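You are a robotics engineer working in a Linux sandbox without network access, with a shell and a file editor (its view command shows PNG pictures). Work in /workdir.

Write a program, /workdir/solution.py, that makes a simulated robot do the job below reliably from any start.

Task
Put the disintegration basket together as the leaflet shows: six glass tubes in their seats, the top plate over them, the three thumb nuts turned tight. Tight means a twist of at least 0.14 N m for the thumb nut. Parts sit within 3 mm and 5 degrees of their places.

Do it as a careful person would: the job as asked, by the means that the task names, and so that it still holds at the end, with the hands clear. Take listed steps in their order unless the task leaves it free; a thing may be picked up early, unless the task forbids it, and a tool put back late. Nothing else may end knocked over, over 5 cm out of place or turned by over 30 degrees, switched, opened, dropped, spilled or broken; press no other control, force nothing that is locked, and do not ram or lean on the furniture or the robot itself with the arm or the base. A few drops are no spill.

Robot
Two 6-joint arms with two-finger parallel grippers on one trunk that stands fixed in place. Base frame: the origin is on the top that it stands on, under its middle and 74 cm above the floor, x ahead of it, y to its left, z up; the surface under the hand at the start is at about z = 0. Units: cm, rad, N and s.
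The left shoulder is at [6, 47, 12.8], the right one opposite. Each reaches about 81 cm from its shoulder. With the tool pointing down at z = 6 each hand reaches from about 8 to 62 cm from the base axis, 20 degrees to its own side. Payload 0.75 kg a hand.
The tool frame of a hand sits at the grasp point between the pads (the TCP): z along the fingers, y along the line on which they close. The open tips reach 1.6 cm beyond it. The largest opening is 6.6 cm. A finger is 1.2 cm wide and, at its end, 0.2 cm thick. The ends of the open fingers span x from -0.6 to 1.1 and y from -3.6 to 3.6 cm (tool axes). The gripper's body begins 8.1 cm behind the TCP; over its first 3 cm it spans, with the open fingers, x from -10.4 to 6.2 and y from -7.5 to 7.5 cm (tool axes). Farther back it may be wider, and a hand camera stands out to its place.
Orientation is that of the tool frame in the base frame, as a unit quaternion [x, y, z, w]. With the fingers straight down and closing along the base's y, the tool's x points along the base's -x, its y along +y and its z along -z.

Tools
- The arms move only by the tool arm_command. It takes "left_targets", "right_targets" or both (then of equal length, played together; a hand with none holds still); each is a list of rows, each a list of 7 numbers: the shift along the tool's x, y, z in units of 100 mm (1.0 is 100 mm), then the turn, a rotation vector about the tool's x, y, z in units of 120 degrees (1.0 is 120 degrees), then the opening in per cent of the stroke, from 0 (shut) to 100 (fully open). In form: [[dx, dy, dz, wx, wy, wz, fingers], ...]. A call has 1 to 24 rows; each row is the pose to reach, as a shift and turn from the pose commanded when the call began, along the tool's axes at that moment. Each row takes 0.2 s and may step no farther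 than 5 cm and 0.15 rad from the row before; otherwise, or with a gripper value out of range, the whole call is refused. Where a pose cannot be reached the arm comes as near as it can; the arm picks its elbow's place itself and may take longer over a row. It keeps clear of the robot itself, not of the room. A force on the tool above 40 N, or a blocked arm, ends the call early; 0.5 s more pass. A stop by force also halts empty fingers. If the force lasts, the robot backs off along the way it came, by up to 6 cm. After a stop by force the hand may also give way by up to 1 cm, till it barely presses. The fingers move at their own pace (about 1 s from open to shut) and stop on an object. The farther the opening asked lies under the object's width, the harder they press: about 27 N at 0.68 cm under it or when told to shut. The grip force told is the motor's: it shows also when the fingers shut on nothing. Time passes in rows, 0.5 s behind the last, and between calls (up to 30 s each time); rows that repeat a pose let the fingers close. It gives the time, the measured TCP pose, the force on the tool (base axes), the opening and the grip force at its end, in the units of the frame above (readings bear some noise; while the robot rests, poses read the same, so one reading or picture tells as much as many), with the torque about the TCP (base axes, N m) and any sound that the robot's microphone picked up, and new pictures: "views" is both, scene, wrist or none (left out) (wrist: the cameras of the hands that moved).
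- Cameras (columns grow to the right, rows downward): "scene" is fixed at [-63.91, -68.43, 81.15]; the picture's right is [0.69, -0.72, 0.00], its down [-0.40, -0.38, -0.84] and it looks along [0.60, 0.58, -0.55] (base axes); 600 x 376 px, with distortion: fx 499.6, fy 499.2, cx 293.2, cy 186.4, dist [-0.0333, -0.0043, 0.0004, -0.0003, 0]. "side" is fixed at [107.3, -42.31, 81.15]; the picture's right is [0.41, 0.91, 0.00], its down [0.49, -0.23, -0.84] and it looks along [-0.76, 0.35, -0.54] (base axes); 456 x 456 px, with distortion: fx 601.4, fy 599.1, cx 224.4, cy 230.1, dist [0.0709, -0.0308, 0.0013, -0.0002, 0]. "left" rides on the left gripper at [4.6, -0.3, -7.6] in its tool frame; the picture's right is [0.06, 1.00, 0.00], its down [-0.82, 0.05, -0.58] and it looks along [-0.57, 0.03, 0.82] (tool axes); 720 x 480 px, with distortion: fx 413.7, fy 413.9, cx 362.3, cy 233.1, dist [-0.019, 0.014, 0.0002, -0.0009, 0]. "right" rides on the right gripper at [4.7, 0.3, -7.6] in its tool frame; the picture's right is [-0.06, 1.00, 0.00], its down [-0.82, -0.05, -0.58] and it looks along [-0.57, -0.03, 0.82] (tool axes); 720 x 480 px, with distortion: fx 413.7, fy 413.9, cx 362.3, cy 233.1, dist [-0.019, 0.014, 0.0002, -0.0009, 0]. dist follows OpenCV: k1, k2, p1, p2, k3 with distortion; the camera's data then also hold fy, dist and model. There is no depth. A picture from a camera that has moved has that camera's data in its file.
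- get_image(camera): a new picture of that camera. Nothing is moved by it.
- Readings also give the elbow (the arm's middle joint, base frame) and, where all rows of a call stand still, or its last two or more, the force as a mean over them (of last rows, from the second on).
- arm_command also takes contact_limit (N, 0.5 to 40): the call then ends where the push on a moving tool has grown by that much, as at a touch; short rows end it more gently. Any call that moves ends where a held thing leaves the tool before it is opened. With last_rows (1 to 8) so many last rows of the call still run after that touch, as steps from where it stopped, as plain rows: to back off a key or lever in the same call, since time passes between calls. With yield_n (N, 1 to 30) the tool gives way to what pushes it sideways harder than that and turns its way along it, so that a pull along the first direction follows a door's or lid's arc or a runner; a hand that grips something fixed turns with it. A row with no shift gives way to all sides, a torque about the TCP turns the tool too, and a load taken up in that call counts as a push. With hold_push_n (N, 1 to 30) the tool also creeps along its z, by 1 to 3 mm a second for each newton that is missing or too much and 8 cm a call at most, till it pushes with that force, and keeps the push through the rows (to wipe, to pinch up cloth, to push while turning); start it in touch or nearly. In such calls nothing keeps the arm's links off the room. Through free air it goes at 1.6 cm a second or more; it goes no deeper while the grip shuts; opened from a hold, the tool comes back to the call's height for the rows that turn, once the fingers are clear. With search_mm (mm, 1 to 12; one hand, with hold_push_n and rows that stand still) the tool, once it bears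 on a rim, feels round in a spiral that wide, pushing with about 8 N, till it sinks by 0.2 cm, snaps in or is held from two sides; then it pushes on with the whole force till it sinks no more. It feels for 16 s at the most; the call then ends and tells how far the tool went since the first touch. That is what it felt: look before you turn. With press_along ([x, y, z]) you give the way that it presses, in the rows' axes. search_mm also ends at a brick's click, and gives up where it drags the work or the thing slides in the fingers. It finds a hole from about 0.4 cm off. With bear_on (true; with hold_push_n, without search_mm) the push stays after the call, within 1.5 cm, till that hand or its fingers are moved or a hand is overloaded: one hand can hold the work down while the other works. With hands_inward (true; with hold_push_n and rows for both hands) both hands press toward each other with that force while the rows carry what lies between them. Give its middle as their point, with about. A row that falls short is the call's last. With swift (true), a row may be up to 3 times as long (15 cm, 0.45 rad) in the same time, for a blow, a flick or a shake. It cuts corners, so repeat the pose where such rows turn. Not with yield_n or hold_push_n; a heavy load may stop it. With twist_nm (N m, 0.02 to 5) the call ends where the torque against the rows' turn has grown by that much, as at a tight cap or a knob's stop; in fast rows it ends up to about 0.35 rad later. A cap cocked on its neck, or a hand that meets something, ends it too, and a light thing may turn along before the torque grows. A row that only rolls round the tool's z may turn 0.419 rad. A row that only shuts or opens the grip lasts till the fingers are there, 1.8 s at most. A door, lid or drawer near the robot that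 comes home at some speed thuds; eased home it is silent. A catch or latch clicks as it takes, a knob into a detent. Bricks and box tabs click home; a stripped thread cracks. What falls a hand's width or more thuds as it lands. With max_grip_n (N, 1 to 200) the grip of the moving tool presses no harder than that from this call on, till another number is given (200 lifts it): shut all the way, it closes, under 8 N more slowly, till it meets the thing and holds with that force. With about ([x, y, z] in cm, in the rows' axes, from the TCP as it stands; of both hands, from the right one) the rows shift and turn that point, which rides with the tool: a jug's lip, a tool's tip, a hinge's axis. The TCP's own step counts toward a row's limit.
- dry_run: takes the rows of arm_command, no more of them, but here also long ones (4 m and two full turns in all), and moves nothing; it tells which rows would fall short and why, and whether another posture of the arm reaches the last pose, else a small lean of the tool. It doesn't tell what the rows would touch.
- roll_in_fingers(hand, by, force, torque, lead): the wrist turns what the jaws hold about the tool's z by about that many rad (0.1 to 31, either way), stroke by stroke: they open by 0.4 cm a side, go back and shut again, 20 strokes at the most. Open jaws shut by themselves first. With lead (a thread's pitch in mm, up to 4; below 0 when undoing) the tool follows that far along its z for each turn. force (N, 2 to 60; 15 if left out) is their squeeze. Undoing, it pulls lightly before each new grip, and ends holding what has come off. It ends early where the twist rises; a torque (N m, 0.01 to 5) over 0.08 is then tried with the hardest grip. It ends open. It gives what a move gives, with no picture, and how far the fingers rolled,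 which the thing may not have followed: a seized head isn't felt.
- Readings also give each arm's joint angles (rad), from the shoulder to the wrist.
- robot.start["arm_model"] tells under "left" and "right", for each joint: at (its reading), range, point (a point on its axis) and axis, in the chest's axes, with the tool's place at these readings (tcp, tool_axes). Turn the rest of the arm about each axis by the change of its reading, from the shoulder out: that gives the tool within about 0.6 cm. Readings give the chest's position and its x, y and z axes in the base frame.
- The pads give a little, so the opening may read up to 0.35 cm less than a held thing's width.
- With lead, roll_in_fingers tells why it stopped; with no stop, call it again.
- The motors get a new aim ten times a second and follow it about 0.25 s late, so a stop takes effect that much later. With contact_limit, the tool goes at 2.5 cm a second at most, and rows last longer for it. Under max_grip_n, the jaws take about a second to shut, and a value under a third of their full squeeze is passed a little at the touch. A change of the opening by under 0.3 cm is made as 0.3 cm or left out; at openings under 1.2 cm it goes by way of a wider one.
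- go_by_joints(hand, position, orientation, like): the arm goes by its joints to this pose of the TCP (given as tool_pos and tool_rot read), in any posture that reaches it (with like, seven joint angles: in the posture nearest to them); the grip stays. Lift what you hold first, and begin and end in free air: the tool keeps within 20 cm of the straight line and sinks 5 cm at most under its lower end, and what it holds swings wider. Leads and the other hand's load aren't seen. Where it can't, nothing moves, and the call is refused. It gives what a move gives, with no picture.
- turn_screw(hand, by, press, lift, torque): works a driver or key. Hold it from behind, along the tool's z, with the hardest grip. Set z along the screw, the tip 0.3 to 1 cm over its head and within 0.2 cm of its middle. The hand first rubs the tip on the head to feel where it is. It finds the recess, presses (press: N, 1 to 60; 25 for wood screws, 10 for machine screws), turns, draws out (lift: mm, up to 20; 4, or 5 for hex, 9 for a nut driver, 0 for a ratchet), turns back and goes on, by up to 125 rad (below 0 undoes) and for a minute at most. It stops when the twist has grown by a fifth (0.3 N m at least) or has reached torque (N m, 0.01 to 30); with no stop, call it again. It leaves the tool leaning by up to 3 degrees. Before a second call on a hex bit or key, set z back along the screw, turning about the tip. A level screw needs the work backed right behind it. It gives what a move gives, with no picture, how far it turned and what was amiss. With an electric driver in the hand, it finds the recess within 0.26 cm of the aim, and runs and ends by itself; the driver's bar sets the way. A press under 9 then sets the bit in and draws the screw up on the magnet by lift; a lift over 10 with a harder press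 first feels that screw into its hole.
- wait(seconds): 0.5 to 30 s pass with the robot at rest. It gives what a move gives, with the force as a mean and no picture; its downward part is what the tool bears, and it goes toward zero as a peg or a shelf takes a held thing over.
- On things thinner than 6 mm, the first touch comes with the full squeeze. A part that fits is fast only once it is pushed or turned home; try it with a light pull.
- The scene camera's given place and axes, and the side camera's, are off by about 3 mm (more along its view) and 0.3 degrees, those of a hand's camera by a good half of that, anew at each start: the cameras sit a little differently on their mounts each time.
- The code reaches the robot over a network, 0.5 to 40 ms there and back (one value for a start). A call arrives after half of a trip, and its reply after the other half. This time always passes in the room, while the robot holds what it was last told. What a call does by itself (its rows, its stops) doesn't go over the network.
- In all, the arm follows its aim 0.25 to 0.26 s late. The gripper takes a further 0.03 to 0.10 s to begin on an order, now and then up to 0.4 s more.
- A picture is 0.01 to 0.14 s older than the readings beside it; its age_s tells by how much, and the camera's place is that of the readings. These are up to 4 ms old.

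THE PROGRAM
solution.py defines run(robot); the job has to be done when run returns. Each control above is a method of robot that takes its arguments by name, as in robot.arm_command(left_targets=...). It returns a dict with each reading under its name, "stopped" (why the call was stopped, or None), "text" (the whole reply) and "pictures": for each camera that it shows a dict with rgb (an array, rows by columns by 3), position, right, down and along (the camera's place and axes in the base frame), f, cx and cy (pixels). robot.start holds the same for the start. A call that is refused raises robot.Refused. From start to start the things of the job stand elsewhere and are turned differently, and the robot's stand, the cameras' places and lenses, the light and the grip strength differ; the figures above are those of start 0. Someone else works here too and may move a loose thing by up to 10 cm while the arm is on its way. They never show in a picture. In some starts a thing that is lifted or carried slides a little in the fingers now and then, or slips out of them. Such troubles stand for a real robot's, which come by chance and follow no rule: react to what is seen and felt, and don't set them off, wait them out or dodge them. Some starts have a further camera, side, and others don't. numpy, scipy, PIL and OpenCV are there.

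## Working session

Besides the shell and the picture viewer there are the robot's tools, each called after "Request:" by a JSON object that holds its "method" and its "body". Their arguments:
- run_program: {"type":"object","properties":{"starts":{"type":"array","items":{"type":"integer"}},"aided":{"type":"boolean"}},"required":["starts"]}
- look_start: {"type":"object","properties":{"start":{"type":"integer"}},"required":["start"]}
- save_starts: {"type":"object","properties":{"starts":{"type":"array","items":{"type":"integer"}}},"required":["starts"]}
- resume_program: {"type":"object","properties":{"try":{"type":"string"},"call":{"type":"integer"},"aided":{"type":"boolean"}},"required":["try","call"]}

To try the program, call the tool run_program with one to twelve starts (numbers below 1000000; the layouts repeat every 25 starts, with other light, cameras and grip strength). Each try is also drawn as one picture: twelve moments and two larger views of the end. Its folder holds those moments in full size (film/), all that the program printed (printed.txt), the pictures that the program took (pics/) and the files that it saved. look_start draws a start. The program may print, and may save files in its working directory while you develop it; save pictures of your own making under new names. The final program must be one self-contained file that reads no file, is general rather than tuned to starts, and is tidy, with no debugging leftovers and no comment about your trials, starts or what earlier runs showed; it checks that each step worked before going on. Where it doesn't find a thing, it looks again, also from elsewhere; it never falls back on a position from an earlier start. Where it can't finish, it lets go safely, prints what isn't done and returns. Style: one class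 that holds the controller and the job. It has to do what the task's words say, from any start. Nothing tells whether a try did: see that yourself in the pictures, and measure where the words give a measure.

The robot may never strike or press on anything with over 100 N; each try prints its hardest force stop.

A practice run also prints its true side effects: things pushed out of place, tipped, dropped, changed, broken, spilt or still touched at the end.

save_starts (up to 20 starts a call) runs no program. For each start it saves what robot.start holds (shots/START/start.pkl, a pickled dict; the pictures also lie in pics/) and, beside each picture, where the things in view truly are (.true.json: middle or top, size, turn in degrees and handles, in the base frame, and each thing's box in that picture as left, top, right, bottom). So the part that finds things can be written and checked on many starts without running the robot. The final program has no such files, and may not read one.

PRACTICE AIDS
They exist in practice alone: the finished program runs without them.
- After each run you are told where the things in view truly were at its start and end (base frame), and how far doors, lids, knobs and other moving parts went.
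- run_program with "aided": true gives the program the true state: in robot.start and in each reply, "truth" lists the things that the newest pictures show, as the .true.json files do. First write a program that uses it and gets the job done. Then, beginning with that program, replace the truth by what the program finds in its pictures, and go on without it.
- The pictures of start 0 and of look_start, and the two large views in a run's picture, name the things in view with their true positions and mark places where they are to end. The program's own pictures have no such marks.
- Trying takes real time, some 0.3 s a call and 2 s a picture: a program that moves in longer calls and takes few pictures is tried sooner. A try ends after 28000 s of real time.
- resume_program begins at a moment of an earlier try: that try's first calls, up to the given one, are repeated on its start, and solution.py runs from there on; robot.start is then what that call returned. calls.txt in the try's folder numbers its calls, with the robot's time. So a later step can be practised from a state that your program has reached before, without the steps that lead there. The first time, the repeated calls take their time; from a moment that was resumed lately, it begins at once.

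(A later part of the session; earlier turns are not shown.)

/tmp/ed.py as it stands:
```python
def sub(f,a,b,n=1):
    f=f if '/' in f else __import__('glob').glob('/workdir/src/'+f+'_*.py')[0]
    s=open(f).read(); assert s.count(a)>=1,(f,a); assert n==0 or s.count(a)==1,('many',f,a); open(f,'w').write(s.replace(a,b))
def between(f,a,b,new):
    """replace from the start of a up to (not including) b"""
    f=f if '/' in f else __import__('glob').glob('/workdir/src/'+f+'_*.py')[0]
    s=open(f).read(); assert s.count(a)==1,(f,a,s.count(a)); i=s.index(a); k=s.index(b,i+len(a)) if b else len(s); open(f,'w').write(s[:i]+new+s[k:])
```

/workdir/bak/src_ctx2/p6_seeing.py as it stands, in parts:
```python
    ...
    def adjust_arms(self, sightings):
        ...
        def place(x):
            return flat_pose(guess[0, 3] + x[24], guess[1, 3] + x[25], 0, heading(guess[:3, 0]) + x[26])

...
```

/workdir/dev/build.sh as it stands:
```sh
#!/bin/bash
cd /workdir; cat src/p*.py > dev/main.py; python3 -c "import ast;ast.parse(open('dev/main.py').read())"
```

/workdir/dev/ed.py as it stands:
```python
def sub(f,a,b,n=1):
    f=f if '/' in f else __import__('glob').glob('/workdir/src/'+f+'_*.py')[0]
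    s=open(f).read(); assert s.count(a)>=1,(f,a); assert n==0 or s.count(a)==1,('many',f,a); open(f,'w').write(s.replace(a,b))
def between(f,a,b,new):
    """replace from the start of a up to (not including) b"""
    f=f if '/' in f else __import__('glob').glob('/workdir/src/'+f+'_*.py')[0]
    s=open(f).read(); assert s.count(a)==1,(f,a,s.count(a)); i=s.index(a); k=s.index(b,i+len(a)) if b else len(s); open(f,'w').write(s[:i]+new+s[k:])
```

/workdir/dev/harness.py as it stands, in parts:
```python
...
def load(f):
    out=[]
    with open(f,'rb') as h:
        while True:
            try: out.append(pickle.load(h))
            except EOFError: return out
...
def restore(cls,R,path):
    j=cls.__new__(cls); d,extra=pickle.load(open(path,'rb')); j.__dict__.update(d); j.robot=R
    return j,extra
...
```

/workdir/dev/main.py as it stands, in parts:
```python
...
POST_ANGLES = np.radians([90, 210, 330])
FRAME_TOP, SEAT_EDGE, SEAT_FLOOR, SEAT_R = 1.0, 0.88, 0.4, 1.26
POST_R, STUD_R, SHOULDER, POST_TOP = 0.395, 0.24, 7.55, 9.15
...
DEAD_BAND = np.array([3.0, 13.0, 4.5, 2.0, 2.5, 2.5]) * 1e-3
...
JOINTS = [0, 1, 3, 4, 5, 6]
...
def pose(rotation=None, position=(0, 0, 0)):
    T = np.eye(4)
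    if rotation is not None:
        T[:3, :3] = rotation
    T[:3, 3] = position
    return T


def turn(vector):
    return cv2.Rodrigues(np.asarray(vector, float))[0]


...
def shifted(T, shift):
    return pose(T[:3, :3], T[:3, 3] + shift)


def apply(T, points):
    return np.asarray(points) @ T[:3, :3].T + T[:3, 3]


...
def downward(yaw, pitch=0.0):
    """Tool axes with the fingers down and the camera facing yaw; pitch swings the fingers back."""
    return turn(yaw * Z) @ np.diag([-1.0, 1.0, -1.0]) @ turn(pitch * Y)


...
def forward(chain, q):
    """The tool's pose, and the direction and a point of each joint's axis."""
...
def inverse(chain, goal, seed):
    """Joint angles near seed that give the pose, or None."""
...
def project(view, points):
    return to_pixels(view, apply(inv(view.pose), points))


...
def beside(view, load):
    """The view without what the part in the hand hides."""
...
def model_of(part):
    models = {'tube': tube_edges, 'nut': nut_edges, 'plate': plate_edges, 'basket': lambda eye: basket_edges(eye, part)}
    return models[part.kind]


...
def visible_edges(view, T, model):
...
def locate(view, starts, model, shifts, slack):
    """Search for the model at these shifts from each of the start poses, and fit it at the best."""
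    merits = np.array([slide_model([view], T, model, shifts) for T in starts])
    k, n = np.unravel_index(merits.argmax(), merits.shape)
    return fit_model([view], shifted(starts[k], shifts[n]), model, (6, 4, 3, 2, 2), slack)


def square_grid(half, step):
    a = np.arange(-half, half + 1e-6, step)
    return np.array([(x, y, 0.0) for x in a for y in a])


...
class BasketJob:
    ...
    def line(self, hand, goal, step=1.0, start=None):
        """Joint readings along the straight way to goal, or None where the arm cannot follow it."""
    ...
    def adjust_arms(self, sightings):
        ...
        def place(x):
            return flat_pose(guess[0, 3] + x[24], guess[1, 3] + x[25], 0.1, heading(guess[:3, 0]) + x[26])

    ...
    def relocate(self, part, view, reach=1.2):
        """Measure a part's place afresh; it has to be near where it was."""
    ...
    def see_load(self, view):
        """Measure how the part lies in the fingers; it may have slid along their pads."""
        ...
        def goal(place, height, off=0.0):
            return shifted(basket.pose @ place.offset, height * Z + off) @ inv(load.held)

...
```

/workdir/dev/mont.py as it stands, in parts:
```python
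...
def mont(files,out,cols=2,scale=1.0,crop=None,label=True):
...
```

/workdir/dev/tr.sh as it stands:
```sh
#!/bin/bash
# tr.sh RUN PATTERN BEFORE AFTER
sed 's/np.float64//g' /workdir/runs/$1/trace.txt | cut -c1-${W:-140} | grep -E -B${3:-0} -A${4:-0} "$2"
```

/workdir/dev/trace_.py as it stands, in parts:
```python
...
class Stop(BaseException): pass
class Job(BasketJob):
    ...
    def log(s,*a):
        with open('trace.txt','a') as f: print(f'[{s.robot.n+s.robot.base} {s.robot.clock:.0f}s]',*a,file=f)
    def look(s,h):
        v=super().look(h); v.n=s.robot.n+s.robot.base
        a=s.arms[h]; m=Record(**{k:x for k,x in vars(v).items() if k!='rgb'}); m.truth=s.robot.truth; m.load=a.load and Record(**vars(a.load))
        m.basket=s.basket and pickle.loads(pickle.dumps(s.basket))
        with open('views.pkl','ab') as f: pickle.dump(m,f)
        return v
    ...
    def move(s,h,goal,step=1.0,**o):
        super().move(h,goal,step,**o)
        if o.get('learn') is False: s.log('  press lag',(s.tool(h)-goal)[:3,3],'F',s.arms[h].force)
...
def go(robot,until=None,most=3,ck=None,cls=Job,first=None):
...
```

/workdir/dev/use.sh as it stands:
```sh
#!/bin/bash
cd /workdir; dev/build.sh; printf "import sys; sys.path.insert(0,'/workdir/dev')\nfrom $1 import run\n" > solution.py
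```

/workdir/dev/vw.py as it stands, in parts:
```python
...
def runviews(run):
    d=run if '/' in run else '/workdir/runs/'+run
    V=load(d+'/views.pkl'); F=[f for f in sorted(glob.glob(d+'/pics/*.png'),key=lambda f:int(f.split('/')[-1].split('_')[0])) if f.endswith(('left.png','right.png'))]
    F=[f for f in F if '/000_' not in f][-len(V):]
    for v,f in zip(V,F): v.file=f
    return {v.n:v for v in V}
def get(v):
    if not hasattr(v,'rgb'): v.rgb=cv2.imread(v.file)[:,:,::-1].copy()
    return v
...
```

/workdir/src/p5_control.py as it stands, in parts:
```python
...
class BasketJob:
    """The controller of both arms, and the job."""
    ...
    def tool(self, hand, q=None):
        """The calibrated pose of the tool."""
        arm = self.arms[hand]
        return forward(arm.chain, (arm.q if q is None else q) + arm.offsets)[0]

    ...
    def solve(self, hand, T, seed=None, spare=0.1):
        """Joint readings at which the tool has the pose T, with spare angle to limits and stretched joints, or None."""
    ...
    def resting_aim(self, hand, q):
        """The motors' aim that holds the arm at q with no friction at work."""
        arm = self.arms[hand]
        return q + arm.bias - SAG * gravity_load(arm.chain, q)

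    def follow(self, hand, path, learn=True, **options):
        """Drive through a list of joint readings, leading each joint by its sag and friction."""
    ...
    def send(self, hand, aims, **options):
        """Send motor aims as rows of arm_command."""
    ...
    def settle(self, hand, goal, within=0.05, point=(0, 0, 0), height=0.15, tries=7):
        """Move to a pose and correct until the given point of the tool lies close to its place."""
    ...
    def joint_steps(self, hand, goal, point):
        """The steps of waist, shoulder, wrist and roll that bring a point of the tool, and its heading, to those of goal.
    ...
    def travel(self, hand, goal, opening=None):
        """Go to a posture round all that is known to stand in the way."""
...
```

```bash
cd /workdir && dev/tr.sh 022_start18 "STEP 4" 0 22 | tail -20; cat > /tmp/a3.py <<'E'
import sys; sys.path.insert(0,'/workdir/dev')
from vw import *
ims=[]; V=runviews('022_start18'); print(sorted(V))
for n in [n for n in V if 150<n<180][:2]+[98,124]:
    if n not in V: n=min(V,key=lambda m:abs(m-n))
    v=get(V[n]); j=BasketJob.__new__(BasketJob); j.arms={v.hand:Record(load=v.load,opening=v.load.width)}; j.see_load(v); f=j.relocate(v.basket,v)
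    im=v.rgb[:,:,::-1].copy(); k=3.3; big=cv2.resize(im,None,fx=k,fy=k,interpolation=cv2.INTER_CUBIC)
    for vv,T,m,c in ((v,v.tool@v.load.held,model_of(v.load),(0,0,255)),(beside(v,v.load),v.basket.pose,model_of(v.basket),(255,0,255))):
        for p in visible_edges(vv,T,m)[2]: cv2.circle(big,tuple(np.rint((p+.5)*k-.5).astype(int)),1,c,-1)
    ims.append(big[:620,800:1560]); print(n,f.groups,np.sqrt(np.diag(inv(f.information)))*100)
mont.mont(ims,'/workdir/v/a.png',2,1)
E
python3 /tmp/a3.py
```

```text
[146 171s]   grip left 0.00 -> 2.38 [17.07 14.9   8.62]
[148 173s]   held tube [ 0.4  -0.08  7.81] [-0.    0.01 -1.  ] 0.98 err [ 0.31 -0.04 -0.03] t1
[148 173s]  mate
[150 176s]   held tube [ 0.42 -0.09  7.8 ] [-0.    0.01 -1.  ] 0.96 err [ 0.27 -0.15 -0.05] t0
[150 176s]   see basket [20.77 -0.61  0.  ] d [-0.37  0.07 -0.11 -0.04] 0.90/155 err [ 0.15 -0.18 -0.02] t0
[155 182s]   held tube [ 0.4  -0.12  7.8 ] [ 0.    0.02 -1.  ] 0.99 err [ 0.16 -0.14 -0.11] t1
[155 182s]   see basket [20.75 -0.62 -0.08] d [ 0.09 -0.01 -0.01 -0.09] 0.79/115 err [ 0.13 -0.18 -0.11] t0
[159 186s]   SUNK -0.23/0.60 calls 4 off [ 0.05 -0.2 ] F [-4.4 14.2  6.8]
[162 188s]   held tube [ 0.39 -0.11  7.8 ] [ 0.    0.02 -1.  ] 0.99 err [ 0.23 -0.13 -0.12] t1
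[162 188s]   see basket [20.73 -0.61 -0.04] d [-0.01 -0.02  0.01  0.04] 0.90/110 err [ 0.11 -0.17 -0.06] t0
[169 194s]   SUNK -0.15/0.60 calls 7 off [0.   0.04] F [-3.1 10.5  6. ]
[172 197s]   held tube [ 0.35 -0.06  7.79] [ 0.01  0.01 -1.  ] 1.00 err [ 0.16 -0.14 -0.06] t1
[172 197s]   see basket [20.72 -0.61 -0.02] d [ 0.03 -0.01  0.    0.02] 0.90/115 err [ 0.1  -0.17 -0.04] t0
[177 201s]   SUNK -0.15/0.60 calls 5 off [-0.06 -0.15] F [-3.2 14.3  5.7]
[181 204s]   held tube [ 0.36 -0.06  7.79] [ 0.01  0.01 -1.  ] 0.96 err [ 0.23 -0.11 -0.06] t1
[181 204s]   see basket [20.76 -0.62 -0.06] d [-0.04  0.04 -0.01 -0.04] 0.82/114 err [ 0.14 -0.18 -0.08] t0
[188 211s]   SUNK -0.18/0.60 calls 7 off [ 0.07 -0.13] F [-2.3  8.4 12. ]
[192 214s]   held tube [ 0.37 -0.07  7.79] [ 0.    0.01 -1.  ] 0.99 err [ 0.13 -0.09 -0.06] t1
[192 214s]   see basket [20.73 -0.6  -0.01] d [-0.02 -0.03  0.02  0.05] 0.88/113 err [ 0.11 -0.15 -0.04] t0
[200 222s]   SUNK -0.15/0.60 calls 8 off [ 0.05 -0.11] F [-3.9 13.8  6.2]
[78, 87, 91, 93, 98, 107, 109, 113, 117, 119, 124, 138, 140, 144, 148, 150, 155, 162, 172, 181, 192, 203, 215, 230, 232, 242, 246, 248, 254, 266]
155 {0: np.float64(0.06666666666666667), 1: np.float64(0.9318181818181818), 2: np.float64(1.0), 3: np.float64(0.5), 15: np.float64(0.9111111111111111)} [0.16 0.18 0.24 1.32 1.04 2.36]
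162 {0: np.float64(1.0), 1: np.float64(0.9767441860465116), 2: np.float64(0.8), 3: np.float64(0.2), 15: np.float64(0.8780487804878049)} [0.17 0.17 0.27 1.08 0.96 2.4 ]
98 {0: np.float64(1.0), 1: np.float64(0.9662921348314607), 2: np.float64(1.0), 3: np.float64(0.5)} [0.79 0.26 0.24 0.88 1.14 2.63]
124 {0: np.float64(1.0), 1: np.float64(0.9857142857142858), 2: np.float64(0.7941176470588235), 3: np.float64(1.0)} [0.19 0.24 0.25 1.35 0.66 3.3 ]
```

View /workdir/v/a.png

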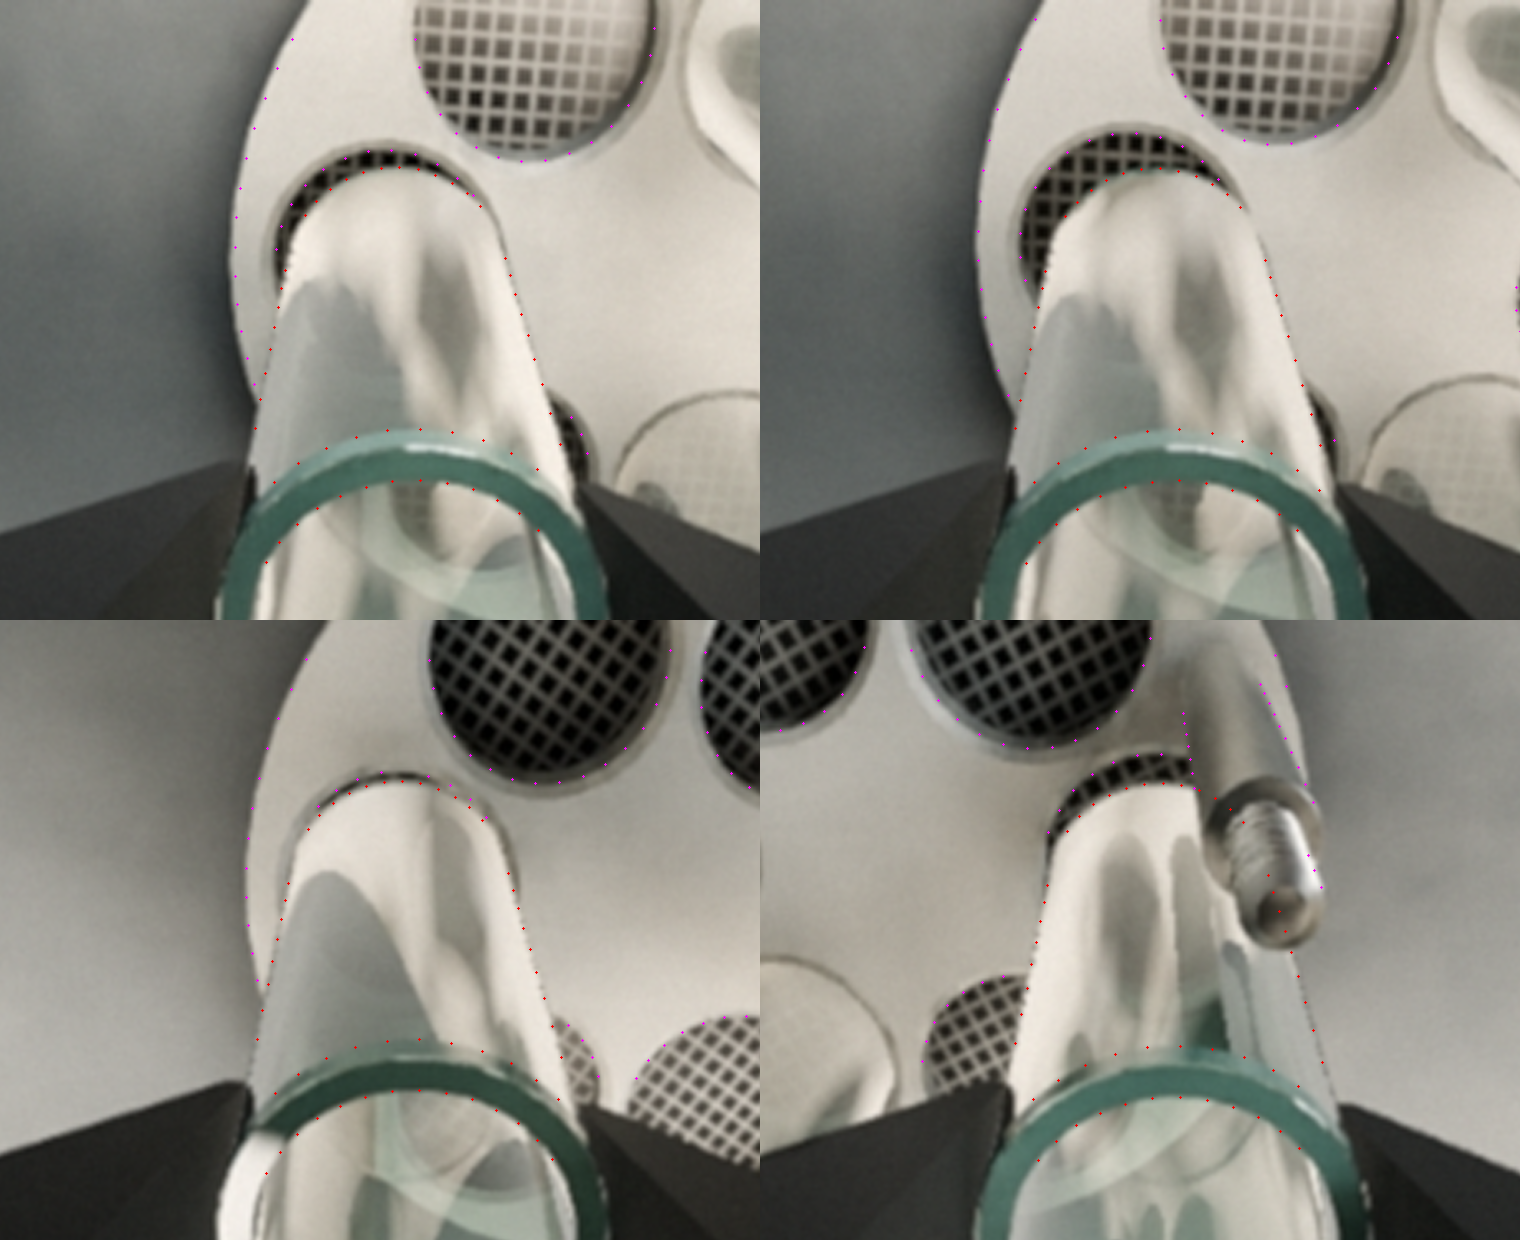

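```bash
cd /workdir && cat > /tmp/jl.py <<'E'
import sys; sys.path.insert(0,'/workdir/dev')
from main import *
from harness import *
np.set_printoptions(precision=0,suppress=True,linewidth=200)
run,base,h,a,b=sys.argv[1],int(sys.argv[2]),sys.argv[3],int(sys.argv[4]),int(sys.argv[5])
j,_=restore(BasketJob,None,sys.argv[6]); arm=j.arms[h]; aim=arm.aim.copy()
L=load(f'/workdir/runs/{run}/log.pkl'); q0=arm.q
for i,(n,k,r) in enumerate(L):
    if h+'_targets' in k:
        row=np.array(k[h+'_targets'][-1]); G=forward(arm.chain,aim)[0]@pose(turn(row[3:6]*np.radians(120)),row[:3]*10)
        q=np.array(r[h+'_joint angles'])[JOINTS]; new=inverse(arm.chain,G,q)
        if a<=i+base<=b: print(i+base,len(k[h+'_targets']),'daim',(new-aim)*1000,'dq',(q-q0)*1000,'aim-q',(new-q)*1000,r[h+'_tool_pos'],r[h+'_contact_force'])
        q0=q; aim=new
E
python3 /tmp/jl.py 022_start18 76 left 151 177 runs/020_start18/ck_76.pkl;python3 /tmp/jl.py 022_start18 76 left 216 227 runs/020_start18/ck_76.pkl
```

```text
151 3 daim [ -7. -30.  67.   5. -66.  -8.] dq [ -4.  -3.  54.   4. -65.  -9.] aim-q [ -3. -37.   1.   3.  -3.  -5.] [18.14, 0.16, 18.02] [6.0, -22.1, 4.0]
152 2 daim [ 8. -0.  3. -0.  6.  0.] dq [ 2. -2.  2.  0.  4. -1.] aim-q [  3. -35.   3.   3.  -1.  -4.] [17.98, 0.18, 18.01] [5.3, -18.4, 2.7]
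153 10 daim [  -0.   62.  222.   -5. -262.    9.] dq [   2.   33.  223.    3. -260.    0.] aim-q [ 1. -6.  2. -5. -3.  4.] [17.89, 0.2, 9.73] [-0.2, -2.2, 5.3]
154 2 daim [ -6.   2. -10.  -2.   6.   3.] dq [-4.  3.  0.  0.  3.  3.] aim-q [-1. -7. -8. -7. -0.  4.] [18.04, 0.31, 9.63] [-2.2, 8.6, -0.3]
156 2 daim [ 6.  0.  0. -0. -6.  0.] dq [ 2.  0.  0. -3.  0.  4.] aim-q [ 3. -7. -8. -4. -6.  1.] [17.99, 0.3, 9.56] [-2.7, 11.9, -0.7]
157 2 daim [ 0. -0.  0. -0. -8. -5.] dq [ 2.  2.  0. -4. -9. -4.] aim-q [ 1. -9. -8.  0. -5. -0.] [18.02, 0.13, 9.57] [-1.8, 8.7, -0.4]
158 2 daim [-0. 17. -0.  0.  0. -0.] dq [ 0.  5.  0.  0. -3.  0.] aim-q [ 1.  4. -8.  0. -2. -0.] [18.03, 0.06, 9.23] [0.3, 1.4, 8.8]
159 2 daim [-0.  5. -0.  0.  0. -0.] dq [ 0.  2. -2.  0.  2.  0.] aim-q [ 1.  7. -6.  0. -4. -0.] [18.03, 0.03, 9.23] [-4.4, 14.2, 6.8]
160 3 daim [  0. -49. -25.  -0.  34.  -0.] dq [  0.  -9. -17.   0.  31.   0.] aim-q [  1. -33. -14.   0.  -1.  -0.] [18.0, 0.21, 10.12] [1.4, -8.9, -3.7]
161 2 daim [ -0.   0.  32.  -0. -32.  10.] dq [  0.   0.  19.  -1. -28.   9.] aim-q [  1. -33.  -1.   1.  -4.   0.] [18.08, 0.15, 9.61] [4.2, -18.4, -0.3]
163 2 daim [ 5. -0.  0. -0. 12.  0.] dq [3. 0. 2. 0. 2. 2.] aim-q [  2. -33.  -3.   1.   6.  -2.] [17.91, 0.19, 9.6] [5.2, -17.4, -0.7]
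164 2 daim [ -7.  -0.   0.   0. -10.  -6.] dq [ 0. -1.  0. -2.  0. -2.] aim-q [ -4. -32.  -3.   3.  -4.  -5.] [17.91, 0.2, 9.62] [2.3, -11.1, -1.4]
165 2 daim [-0. -0.  0.  0. -2. -0.] dq [0. 0. 0. 0. 0. 0.] aim-q [ -4. -32.  -3.   3.  -6.  -5.] [17.91, 0.2, 9.63] [1.1, -2.4, -3.8]
166 2 daim [-0. -0.  0.  0. -2. -0.] dq [ -3.   0.   2.   2. -11.  -4.] aim-q [ -1. -32.  -5.   1.   3.  -1.] [17.99, 0.05, 9.59] [4.6, -18.4, 0.4]
167 2 daim [ 0. -0.  0.  0.  8.  3.] dq [0. 0. 1. 0. 4. 0.] aim-q [ -1. -32.  -6.   1.   7.   2.] [17.98, 0.14, 9.59] [2.8, -13.6, -2.1]
168 2 daim [-0. 40. -0.  0.  0. -0.] dq [0. 7. 0. 0. 2. 0.] aim-q [-1.  1. -6.  1.  5.  2.] [17.97, 0.23, 9.2] [-2.0, 4.2, 6.6]
169 2 daim [-0.  5. -0.  0.  0. -0.] dq [0. 0. 0. 1. 1. 0.] aim-q [-1.  6. -6.  0.  4.  2.] [17.96, 0.25, 9.19] [-3.1, 10.5, 6.0]
170 3 daim [  0. -49. -27.   0.  34.  -0.] dq [  0.  -6. -17.   0.  37.   6.] aim-q [ -1. -37. -15.   0.   1.  -4.] [17.93, 0.49, 9.97] [0.6, -1.4, -8.3]
171 2 daim [  4.  28.  24.  -0. -34.  -5.] dq [  0.   0.  16.  -1. -38.  -4.] aim-q [ 3. -8. -7.  1.  5. -5.] [18.0, 0.18, 9.55] [2.1, -5.3, 3.9]
173 2 daim [ 2. -0.  0. -0. 10.  8.] dq [ 2.  0.  0.  0. 10.  2.] aim-q [ 3. -8. -7.  1.  5.  1.] [17.89, 0.35, 9.51] [-1.7, 7.5, 0.9]
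174 2 daim [ -0.  -0.   0.  -0. -14.   0.] dq [0. 0. 0. 0. 0. 0.] aim-q [ 3. -8. -7.  1. -9.  1.] [17.88, 0.33, 9.5] [-0.9, 7.8, 1.4]
175 2 daim [-0. -0.  0. -0. -5. -6.] dq [ 0.  0.  0.  0. -9. -4.] aim-q [ 3. -8. -7.  1. -5. -1.] [17.91, 0.18, 9.51] [-1.8, 4.6, 1.3]
176 2 daim [-0. 15. -0.  0.  0. -0.] dq [ 1.  7.  0.  0. -3.  2.] aim-q [ 2. -1. -7.  1. -2. -3.] [17.86, 0.12, 9.22] [-1.2, 5.1, 6.7]
177 2 daim [-0.  5.  0. -0. -0. -0.] dq [ 0.  2. -6.  0.  3. -3.] aim-q [ 2.  2. -1.  1. -5.  0.] [17.85, 0.07, 9.2] [-3.2, 14.3, 5.7]
216 2 daim [ 3. -0.  0. -0.  8.  1.] dq [ 0.  0.  0.  0. 10.  0.] aim-q [  1.  -7. -15.   0.   5.   6.] [17.89, 0.45, 9.5] [-3.3, 14.6, -2.5]
217 2 daim [  0.  -0.   0.   0. -13.   2.] dq [ 0.  2. -1.  2. -3.  0.] aim-q [  1.  -9. -14.  -2.  -5.   8.] [17.89, 0.37, 9.48] [-3.4, 14.4, -0.9]
218 2 daim [-7. -0.  0.  0. -2.  1.] dq [-3.  0.  0.  0. -9.  4.] aim-q [ -3.  -9. -14.  -2.   1.   5.] [18.06, 0.19, 9.47] [-2.4, 7.8, -0.4]
219 2 daim [ 7. -0.  0. -0.  9. -6.] dq [ 0.  1. -2. -2. 11.  0.] aim-q [  4. -10. -12.   0.  -1.  -2.] [18.0, 0.34, 9.42] [-3.7, 15.8, -2.5]
220 2 daim [ 1. -0.  0. -0. -6. -0.] dq [ 1.  0. -2.  0. -6. -4.] aim-q [  4. -10. -10.   0.  -1.   2.] [18.02, 0.25, 9.43] [-2.0, 8.4, -0.9]
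221 2 daim [ 1. -0.  0. -0.  6.  7.] dq [0. 0. 0. 2. 0. 0.] aim-q [  5. -10. -10.  -2.   6.   9.] [18.0, 0.23, 9.43] [-1.3, 4.7, 0.2]
222 2 daim [ 0. -0.  0. -0.  2.  0.] dq [0. 2. 0. 0. 0. 0.] aim-q [  5. -12. -10.  -2.   7.  10.] [17.99, 0.23, 9.43] [-0.8, 2.8, 1.0]
223 2 daim [ 0. -0.  0. -0.  2.  1.] dq [0. 0. 0. 0. 0. 0.] aim-q [  5. -12. -10.  -2.   9.  11.] [17.99, 0.23, 9.42] [0.1, 3.2, 0.0]
224 2 daim [-0. 19. -0.  0.  0.  0.] dq [ 2. 16.  0.  0.  7.  4.] aim-q [  3.  -9. -10.  -2.   2.   7.] [17.87, 0.4, 8.65] [-3.9, 12.4, -1.4]
225 2 daim [-0.  5. -0. -0.  0.  0.] dq [ 0.  3.  0.  0. -1.  0.] aim-q [  3.  -6. -10.  -2.   3.   7.] [17.85, 0.37, 8.49] [-2.4, 8.5, 2.2]
226 2 daim [-0.  5. -0.  0.  0.  0.] dq [0. 2. 0. 0. 1. 2.] aim-q [  3.  -3. -10.  -2.   2.   5.] [17.85, 0.38, 8.42] [-2.7, 10.7, 1.0]
227 1 daim [ -1. -16.  -1.   0.   3.   3.] dq [ 0.  0. -2.  0.  2.  3.] aim-q [  1. -20.  -9.  -1.   3.   4.] [17.85, 0.39, 8.42] [0.6, -2.3, -0.9]
```

```bash
cd /workdir && cat > /tmp/a3.py <<'E'
import sys; sys.path.insert(0,'/workdir/dev')
from vw import *
ims=[]; V=runviews('022_start18')
for n in (93,107,119,138):
    v=get(V[n]); p=project(v,apply(v.basket.pose,Z)).astype(int); x,y=max(p[0]-140,0),max(p[1]-110,0)
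    ims.append(cv2.resize(v.rgb[y:y+220,x:x+280,::-1],None,fx=2.5,fy=2.5,interpolation=cv2.INTER_CUBIC))
mont.mont(ims,'/workdir/v/a.png',2,1)
E
python3 /tmp/a3.py; cat > dev/e22.py <<'E'
from trace_ import *
def first(j):
    h='left'; a=j.arms[h]; rng=np.random.default_rng(1)
    j.travel(h,j.solve(h,pose(downward(-1.2),(19,0,14)))); q0=a.q.copy(); base=j.resting_aim(h,a.q); m=np.array([1,0,0,0,1,0])*1e-3
    pats={'fast15':[-15,0,0],'fast30':[-30,0,0],'ramp':[-30,-20,-10,0,0],'ease':[-30,-12,-4,0,0],'decay':[20,-14,9,-5,0,0],'decay2':[-24,16,-8,0,0]}
    for name,p in pats.items():
        E=[]
        for k in range(22):
            t=base+m*rng.uniform(-6,6,6); j.send(h,[t+m*x for x in p]); E.append((a.aim-a.q)*1000)
        E=np.array(E); print(name,'mean',E.mean(0),'sd',E.std(0))
    # freeze, then shoulder only
    for lead in (0,):
        D=[]
        for k in range(12):
            t=base+m*rng.uniform(-6,6,6); j.send(h,[t+m*x for x in pats['decay']]); q=a.q.copy()
            j.send(h,[a.aim+np.eye(6)[1]*x for x in (.014,.022,.03,.03)]); D.append((a.q-q)*1000)
        print('shoulder only',np.mean(D,0),np.std(D,0))
def run(robot): go(robot,ck='/workdir/runs/020_start18/ck_76.pkl',first=first)
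E
dev/use.sh e22
```

```text
(no output)
```

View /workdir/v/a.png

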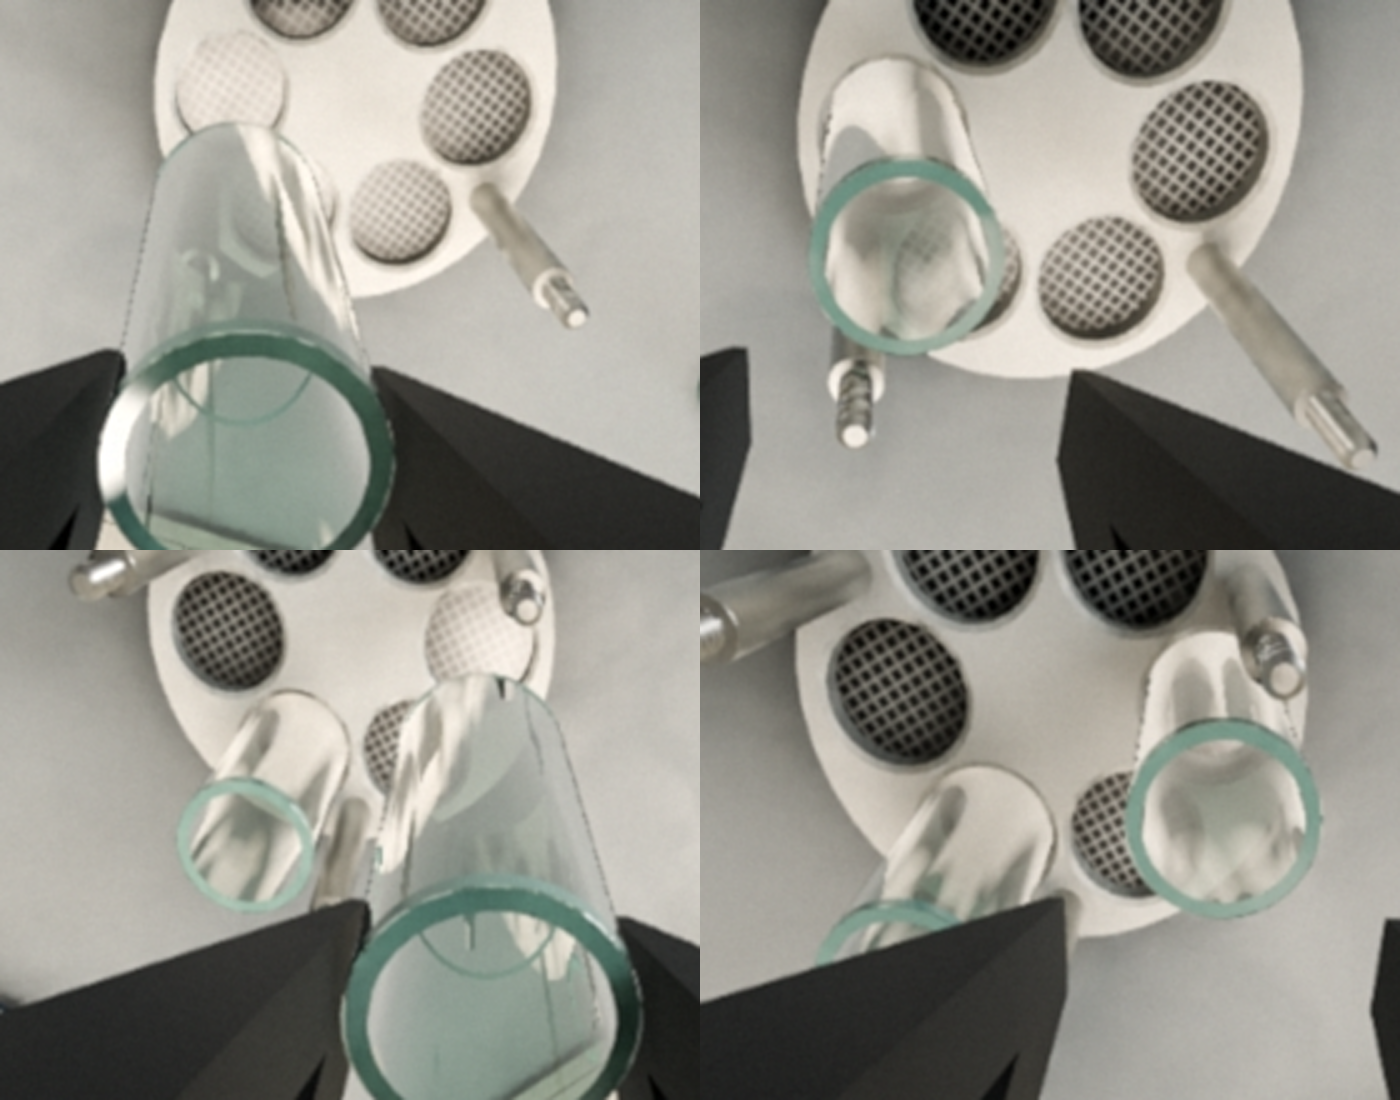

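Request:
{"method": "resume_program", "body": {"try": "020_start18", "call": 76, "aided": true}}

```text
start 18: the program ran to its end; ended at 325 s after 157 calls; force stops 0; side effects: none; picture: runs/023_start18/film.png
truly, at the start (base frame, cm): basket frame middle [20.6, -0.5, 4.6], turned -14.0 degrees; basket tube middle [13.4, 34.4, 3.9], turned 34.0 degrees; basket tube middle [20.2, 24.0, 4.7], turned -152.0 degrees; basket tube middle [16.6, 15.2, 4.7], turned -173.0 degrees; basket tube middle [29.9, 21.3, 1.2], turned -90.0 degrees; basket tube middle [8.2, 24.9, 1.3], turned -86.0 degrees; basket tube middle [23.8, 13.0, 3.9], turned -53.0 degrees; basket top plate middle [23.0, -19.0, 3.2], turned 58.0 degrees; thumb nut middle [10.1, -31.0, 0.6], turned -5.0 degrees; thumb nut middle [21.6, -36.5, 0.6], turned 63.0 degrees; thumb nut middle [23.8, -30.4, 1.4], turned -140.0 degrees; basket leaflet middle [43.0, 6.1, 13.3], turned -92.0 degrees; basket tube holder middle [20.0, 23.5, 1.0], turned -90.0 degrees; top plate holder middle [21.2, -24.7, 0.4], turned -88.0 degrees
truly, at the end (base frame, cm): basket frame middle [20.6, -0.5, 4.6], turned -14.0 degrees; basket tube middle [13.4, 34.4, 3.9], turned 34.0 degrees; basket tube middle [20.2, 24.0, 4.7], turned -152.0 degrees; basket tube middle [16.6, 15.2, 4.7], turned -173.0 degrees; basket tube middle [29.9, 21.3, 1.2], turned -90.0 degrees; basket tube middle [8.2, 24.9, 1.3], turned -86.0 degrees; basket tube middle [23.8, 13.0, 3.9], turned -53.0 degrees; basket top plate middle [23.0, -19.0, 3.2], turned 58.0 degrees; thumb nut middle [10.1, -31.0, 0.6], turned -5.0 degrees; thumb nut middle [21.6, -36.5, 0.6], turned 63.0 degrees; thumb nut middle [23.8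, -30.4, 1.4], turned -140.0 degrees; basket leaflet middle [43.0, 6.1, 13.3], turned -92.0 degrees; basket tube holder middle [20.0, 23.5, 1.0], turned -90.0 degrees; top plate holder middle [21.2, -24.7, 0.4], turned -88.0 degrees
fast15 mean [  3.54 -19.41  -8.88   0.02   5.85   0.78] sd [1.28 1.28 0.75 1.04 1.58 0.71]
fast30 mean [  1.37 -17.    -7.3    1.01   2.79   0.37] sd [1.63 0.39 1.91 1.08 3.4  1.  ]
ramp mean [  1.02 -15.7   -7.79   1.56   2.86  -0.63] sd [0.69 0.3  0.4  0.93 3.32 1.35]
ease mean [  1.58 -15.7   -5.73   1.07   2.78   0.1 ] sd [0.84 0.29 0.77 1.04 3.66 0.71]
decay mean [  1.34 -15.33  -7.52  -0.    -0.7    1.56] sd [0.86 0.47 0.71 0.8  2.54 1.03]
decay2 mean [  1.77 -14.35  -8.52  -0.03   0.4    1.37] sd [1.05 0.39 0.72 0.74 2.9  1.41]
shoulder only [ 0.5   3.36  0.25 -0.51 -2.58  0.08] [0.7  4.67 0.87 1.54 3.11 0.28]
END (0, False, set(), set()) troubles 0 calls 157 sim 325 real 134 cpu 1
```

```bash
cd /workdir && cat > /tmp/a4.py <<'E'
import sys; sys.path.insert(0,'/workdir/dev')
from vw import *
import main
W=[]
for run in ('020_start3','020_start13','020_start19','022_start18'):
    V=runviews(run)
    W+=[get(v) for v in V.values() if v.basket and len(v.basket.filled)>1 and not v.basket.capped and not v.load and norm(v.tool[:2,3]-v.basket.pose[:2,3])<6]
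print(len(W))
for dz in (0,.08,.14,.2,.26,.32):
    main.FRAME_TOP=1+dz; main.SEAT_EDGE=.88+dz; R=[]
    for v in W:
        f=locate(v,[shifted(v.basket.pose,-dz/2*Z)],model_of(v.basket),square_grid(.4,.08),(.02,.02,.2,1,1,.3))
        R.append((f.score,f.groups.get(0,np.nan),f.groups.get(1,np.nan),np.mean([x for g,x in f.groups.items() if g>9]),f.pose[2,3]))
    print(dz,np.nanmean(R,0).round(3))
E
python3 /tmp/a4.py; cat > /tmp/a5.py <<'E'
import sys; sys.path.insert(0,'/workdir/dev')
from main import *
from harness import *
j,_=restore(BasketJob,None,'/workdir/runs/020_start18/ck_76.pkl'); arm=j.arms['left']; aim=arm.aim.copy(); h='left'
L=load('/workdir/runs/023_start18/log.pkl'); R=[]
for i,(n,k,r) in enumerate(L[1:]):
    row=np.array(k[h+'_targets'][-1]); G=forward(arm.chain,aim)[0]@pose(turn(row[3:6]*np.radians(120)),row[:3]*10)
    q=np.array(r[h+'_joint angles'])[JOINTS]; aim=inverse(arm.chain,G,q); R.append(np.r_[aim,q])
R=np.array(R)[1:]*1000; R[:,[4,10]]-=R[0,4]
im=np.full((400,1400,3),255,np.uint8)
for g in range(6):
    for x,y in R[22*g:22*g+22][:,[4,10]]: cv2.circle(im,(int(110+230*g+x*9),int(200-y*12)),3,(0,0,200),-1)
    cv2.line(im,(110+230*g-90,320),(110+230*g+90,80),(150,150,150))
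cv2.imwrite('/workdir/v/a.png',im); print(R[132:][:,[4,10]].round().astype(int).T)
print(R[22:44][:,[4,10]].round().astype(int).T)
E
python3 /tmp/a5.py
```

```text
24
0 [ 0.91  0.89  0.86  0.89 -0.06]
0.08 [ 0.93  0.98  0.95  0.94 -0.07]
0.14 [ 0.94  1.    0.95  0.94 -0.09]
0.2 [ 0.93  1.    0.95  0.93 -0.1 ]
0.26 [ 0.93  0.98  0.95  0.93 -0.12]
0.32 [ 0.93  0.95  0.93  0.93 -0.13]
[[-3 -3  3  3  2  2  1  1 -2 -2  4  4  5  5 -2 -2  0  0  6  6  1  1  0  0]
 [-7 -7  6 -2  3  5  5  0 -2 -6  6  3  3  0 -4 -7  1 -4  1  5 -4 -4 -2 -6]]
[[  3  -1   3  -2   1   1   4   8  -4   6   1   6   6   3  -2   0   2   8
   -1   4  -4   0]
 [  3  -4  -2  -9  -6   0   1   5 -13   5   3   3  10   1  -6   1  -4   6
   -7  -4  -6   0]]
```

View /workdir/v/a.png

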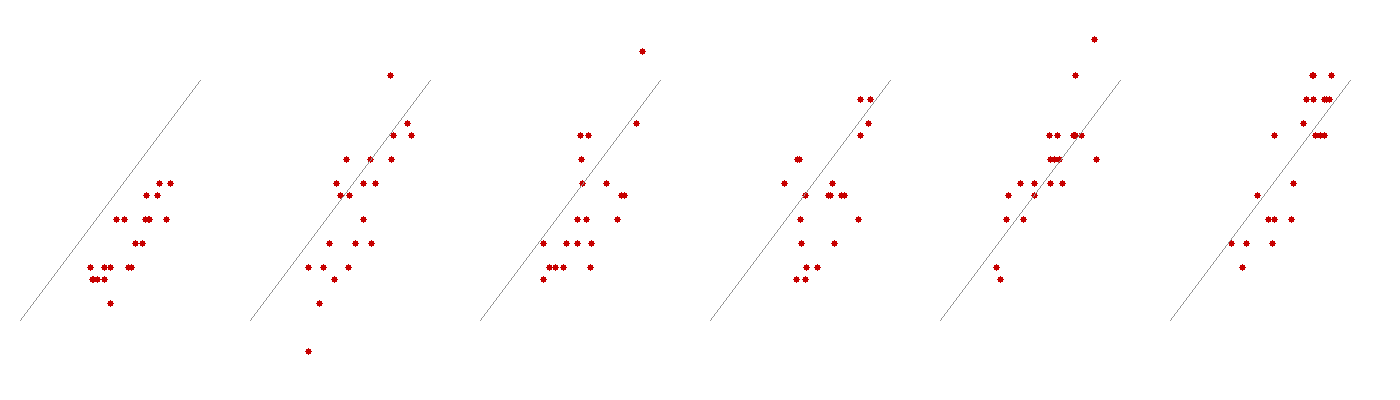

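```bash
cd /workdir && grep -n "FRAME_TOP\|SEAT_EDGE\| + Z$\|, 1), " src/p[3-8]*.py | cut -c1-170; python3 - <<'E'
import sys; sys.path.insert(0,'/workdir/dev')
from ed import *
sub('p1',"SEAT_R = 1.0, 0.88, 0.4, 1.26","SEAT_R = 1.18, 1.06, 0.4, 1.26")
sub('p6',"guess[1, 3] + x[25], 0.1, heading","guess[1, 3] + x[25], 0, heading")
E
cat > dev/e23.py <<'E'
from trace_ import *
class J(Job):
    def sink(s,h,goal,point,depth):
        a=s.arms[h]; res={}; m=np.array((1,0,0,0,1,1)); off0=inv(s.basket.pose)@goal@a.load.held
        for k in range(54):
            var=k%3
            if k and k%3==0:
                v=s.look(h); BasketJob.see_load(s,v); BasketJob.relocate(s,s.basket,v); goal=s.basket.pose@off0@inv(a.load.held); point=a.load.held[:3,3]
            n=s.robot.n
            if var==0:
                for t in range(8):
                    steps,ways=s.joint_steps(h,goal,point)
                    if norm(ways[0]+ways[4])<.04+.005*t: break
                    s.follow(h,[a.q+steps*m])
                a.aim,keep=a.aim,np.where(np.arange(6)==1,a.aim,s.resting_aim(h,a.q)); s.send(h,[keep]*2)
            else:
                for t,g in enumerate((1,.7,.5,.4,.4,.4,.4)):
                    steps,ways=s.joint_steps(h,goal,point)
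                    if norm(ways[0]+ways[4])<.04+.01*t and t>1: break
                    s.send(h,[a.aim+g*steps*m]*2)
            steps,ways=s.joint_steps(h,goal,point); pre=(ways[0]+ways[4])[:2]; q=a.q.copy()
            level,angle=apply(goal,point)[2],a.q[1]+steps[1]; rate=-steps[1]/ways[1,2]
            for down in (.35,.6):
                end=np.where(np.arange(6)==1,s.resting_aim(h,np.r_[a.q[0],angle+down*rate,a.q[2:]])+DEAD_BAND,a.aim)
                if var==2:
                    w=np.eye(6)[4]*.006; b=end-np.eye(6)[1]*.012
                    s.send(h,[b+(end-b)*i/8+w*(-1)**i for i in range(8)]+[end]*2)
                else: s.send(h,[end]*2)
                sunk=level-apply(s.tool(h),point)[2]
                if sunk>.3: break
            res.setdefault(var,[]).append(sunk)
            s.log('  V',var,'calls',s.robot.n-n,'pre',pre,'dq',(a.q-q)*1000,'sunk %.2f'%sunk,'off',(apply(s.tool(h),point)-apply(goal,point))[:2])
            s.move(h,shifted(s.tool(h),(max(sunk,0)+.7)*Z)); s.settle(h,shifted(goal,.5*Z),.2,point)
        for var,r in res.items(): print(var,np.array(r),(np.array(r)>.25).mean())
        raise Stop()
def run(robot): go(robot,cls=J)
E
dev/use.sh e23
```

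```text
src/p3_vision.py:118:    ends = np.sort(np.clip([(low - points[:, 2]) / rise, (high - points[:, 2]) / rise], 0, 1), axis=0)
src/p3_vision.py:141:    E = np.vstack([rim_edges(FRAME_TOP * Z, DISC_R, 90, -1, 0)]
src/p3_vision.py:142:                  + [rim_edges(seat + SEAT_EDGE * Z, SEAT_R, 30, 1, 1) for k, seat in enumerate(seats) if k not in filled])
src/p3_vision.py:144:        E = E[~behind(E, eye, post, POST_R + 0.15, FRAME_TOP, POST_TOP + 0.1)]
src/p3_vision.py:148:        E = E[~behind(E, eye, seats[k], TUBE_R + 0.12, FRAME_TOP, TUBE_TOP + 0.1)]
src/p3_vision.py:265:    return s[k] + 0.5 * np.clip(0.5 * (a - c) / np.minimum(a - 2 * b + c, -1e-6), -1, 1), merit.max(1) > 0
src/p3_vision.py:366:    outline = np.vstack([outline, outline * np.r_[np.tile((1, -1, 1), 3), 1, 1]])
src/p4_finding.py:79:        for off, share in ((0, 1), (-0.6, -0.5), (0.6, -0.5)):
src/p4_finding.py:96:    corners = [np.array([x * length, y * width, 0]) / 2 for x, y in ((1, -1), (1, 1), (-1, 1), (-1, -1), (1, -1))]
src/p4_finding.py:129:    model, top = (frame_edges, FRAME_TOP) if kind == 'frame' else (plate_edges, PLATE_TOP)
src/p6_seeing.py:58:        for spot in ((20, 0, 1), (20, 8 * side, 1), (20, -8 * side, 1), (12, 0, 1), (28, 0, 1)):
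src/p6_seeing.py:76:                centre = sightings[-1].pose[:3, 3] * (1, 1, 0) + Z
src/p8_job.py:30:            for k, a in enumerate(SEAT_ANGLES) if k not in basket.filled for half in (0, np.pi)], 9.4, FRAME_TOP - SEAT_FLOOR, 0)
```

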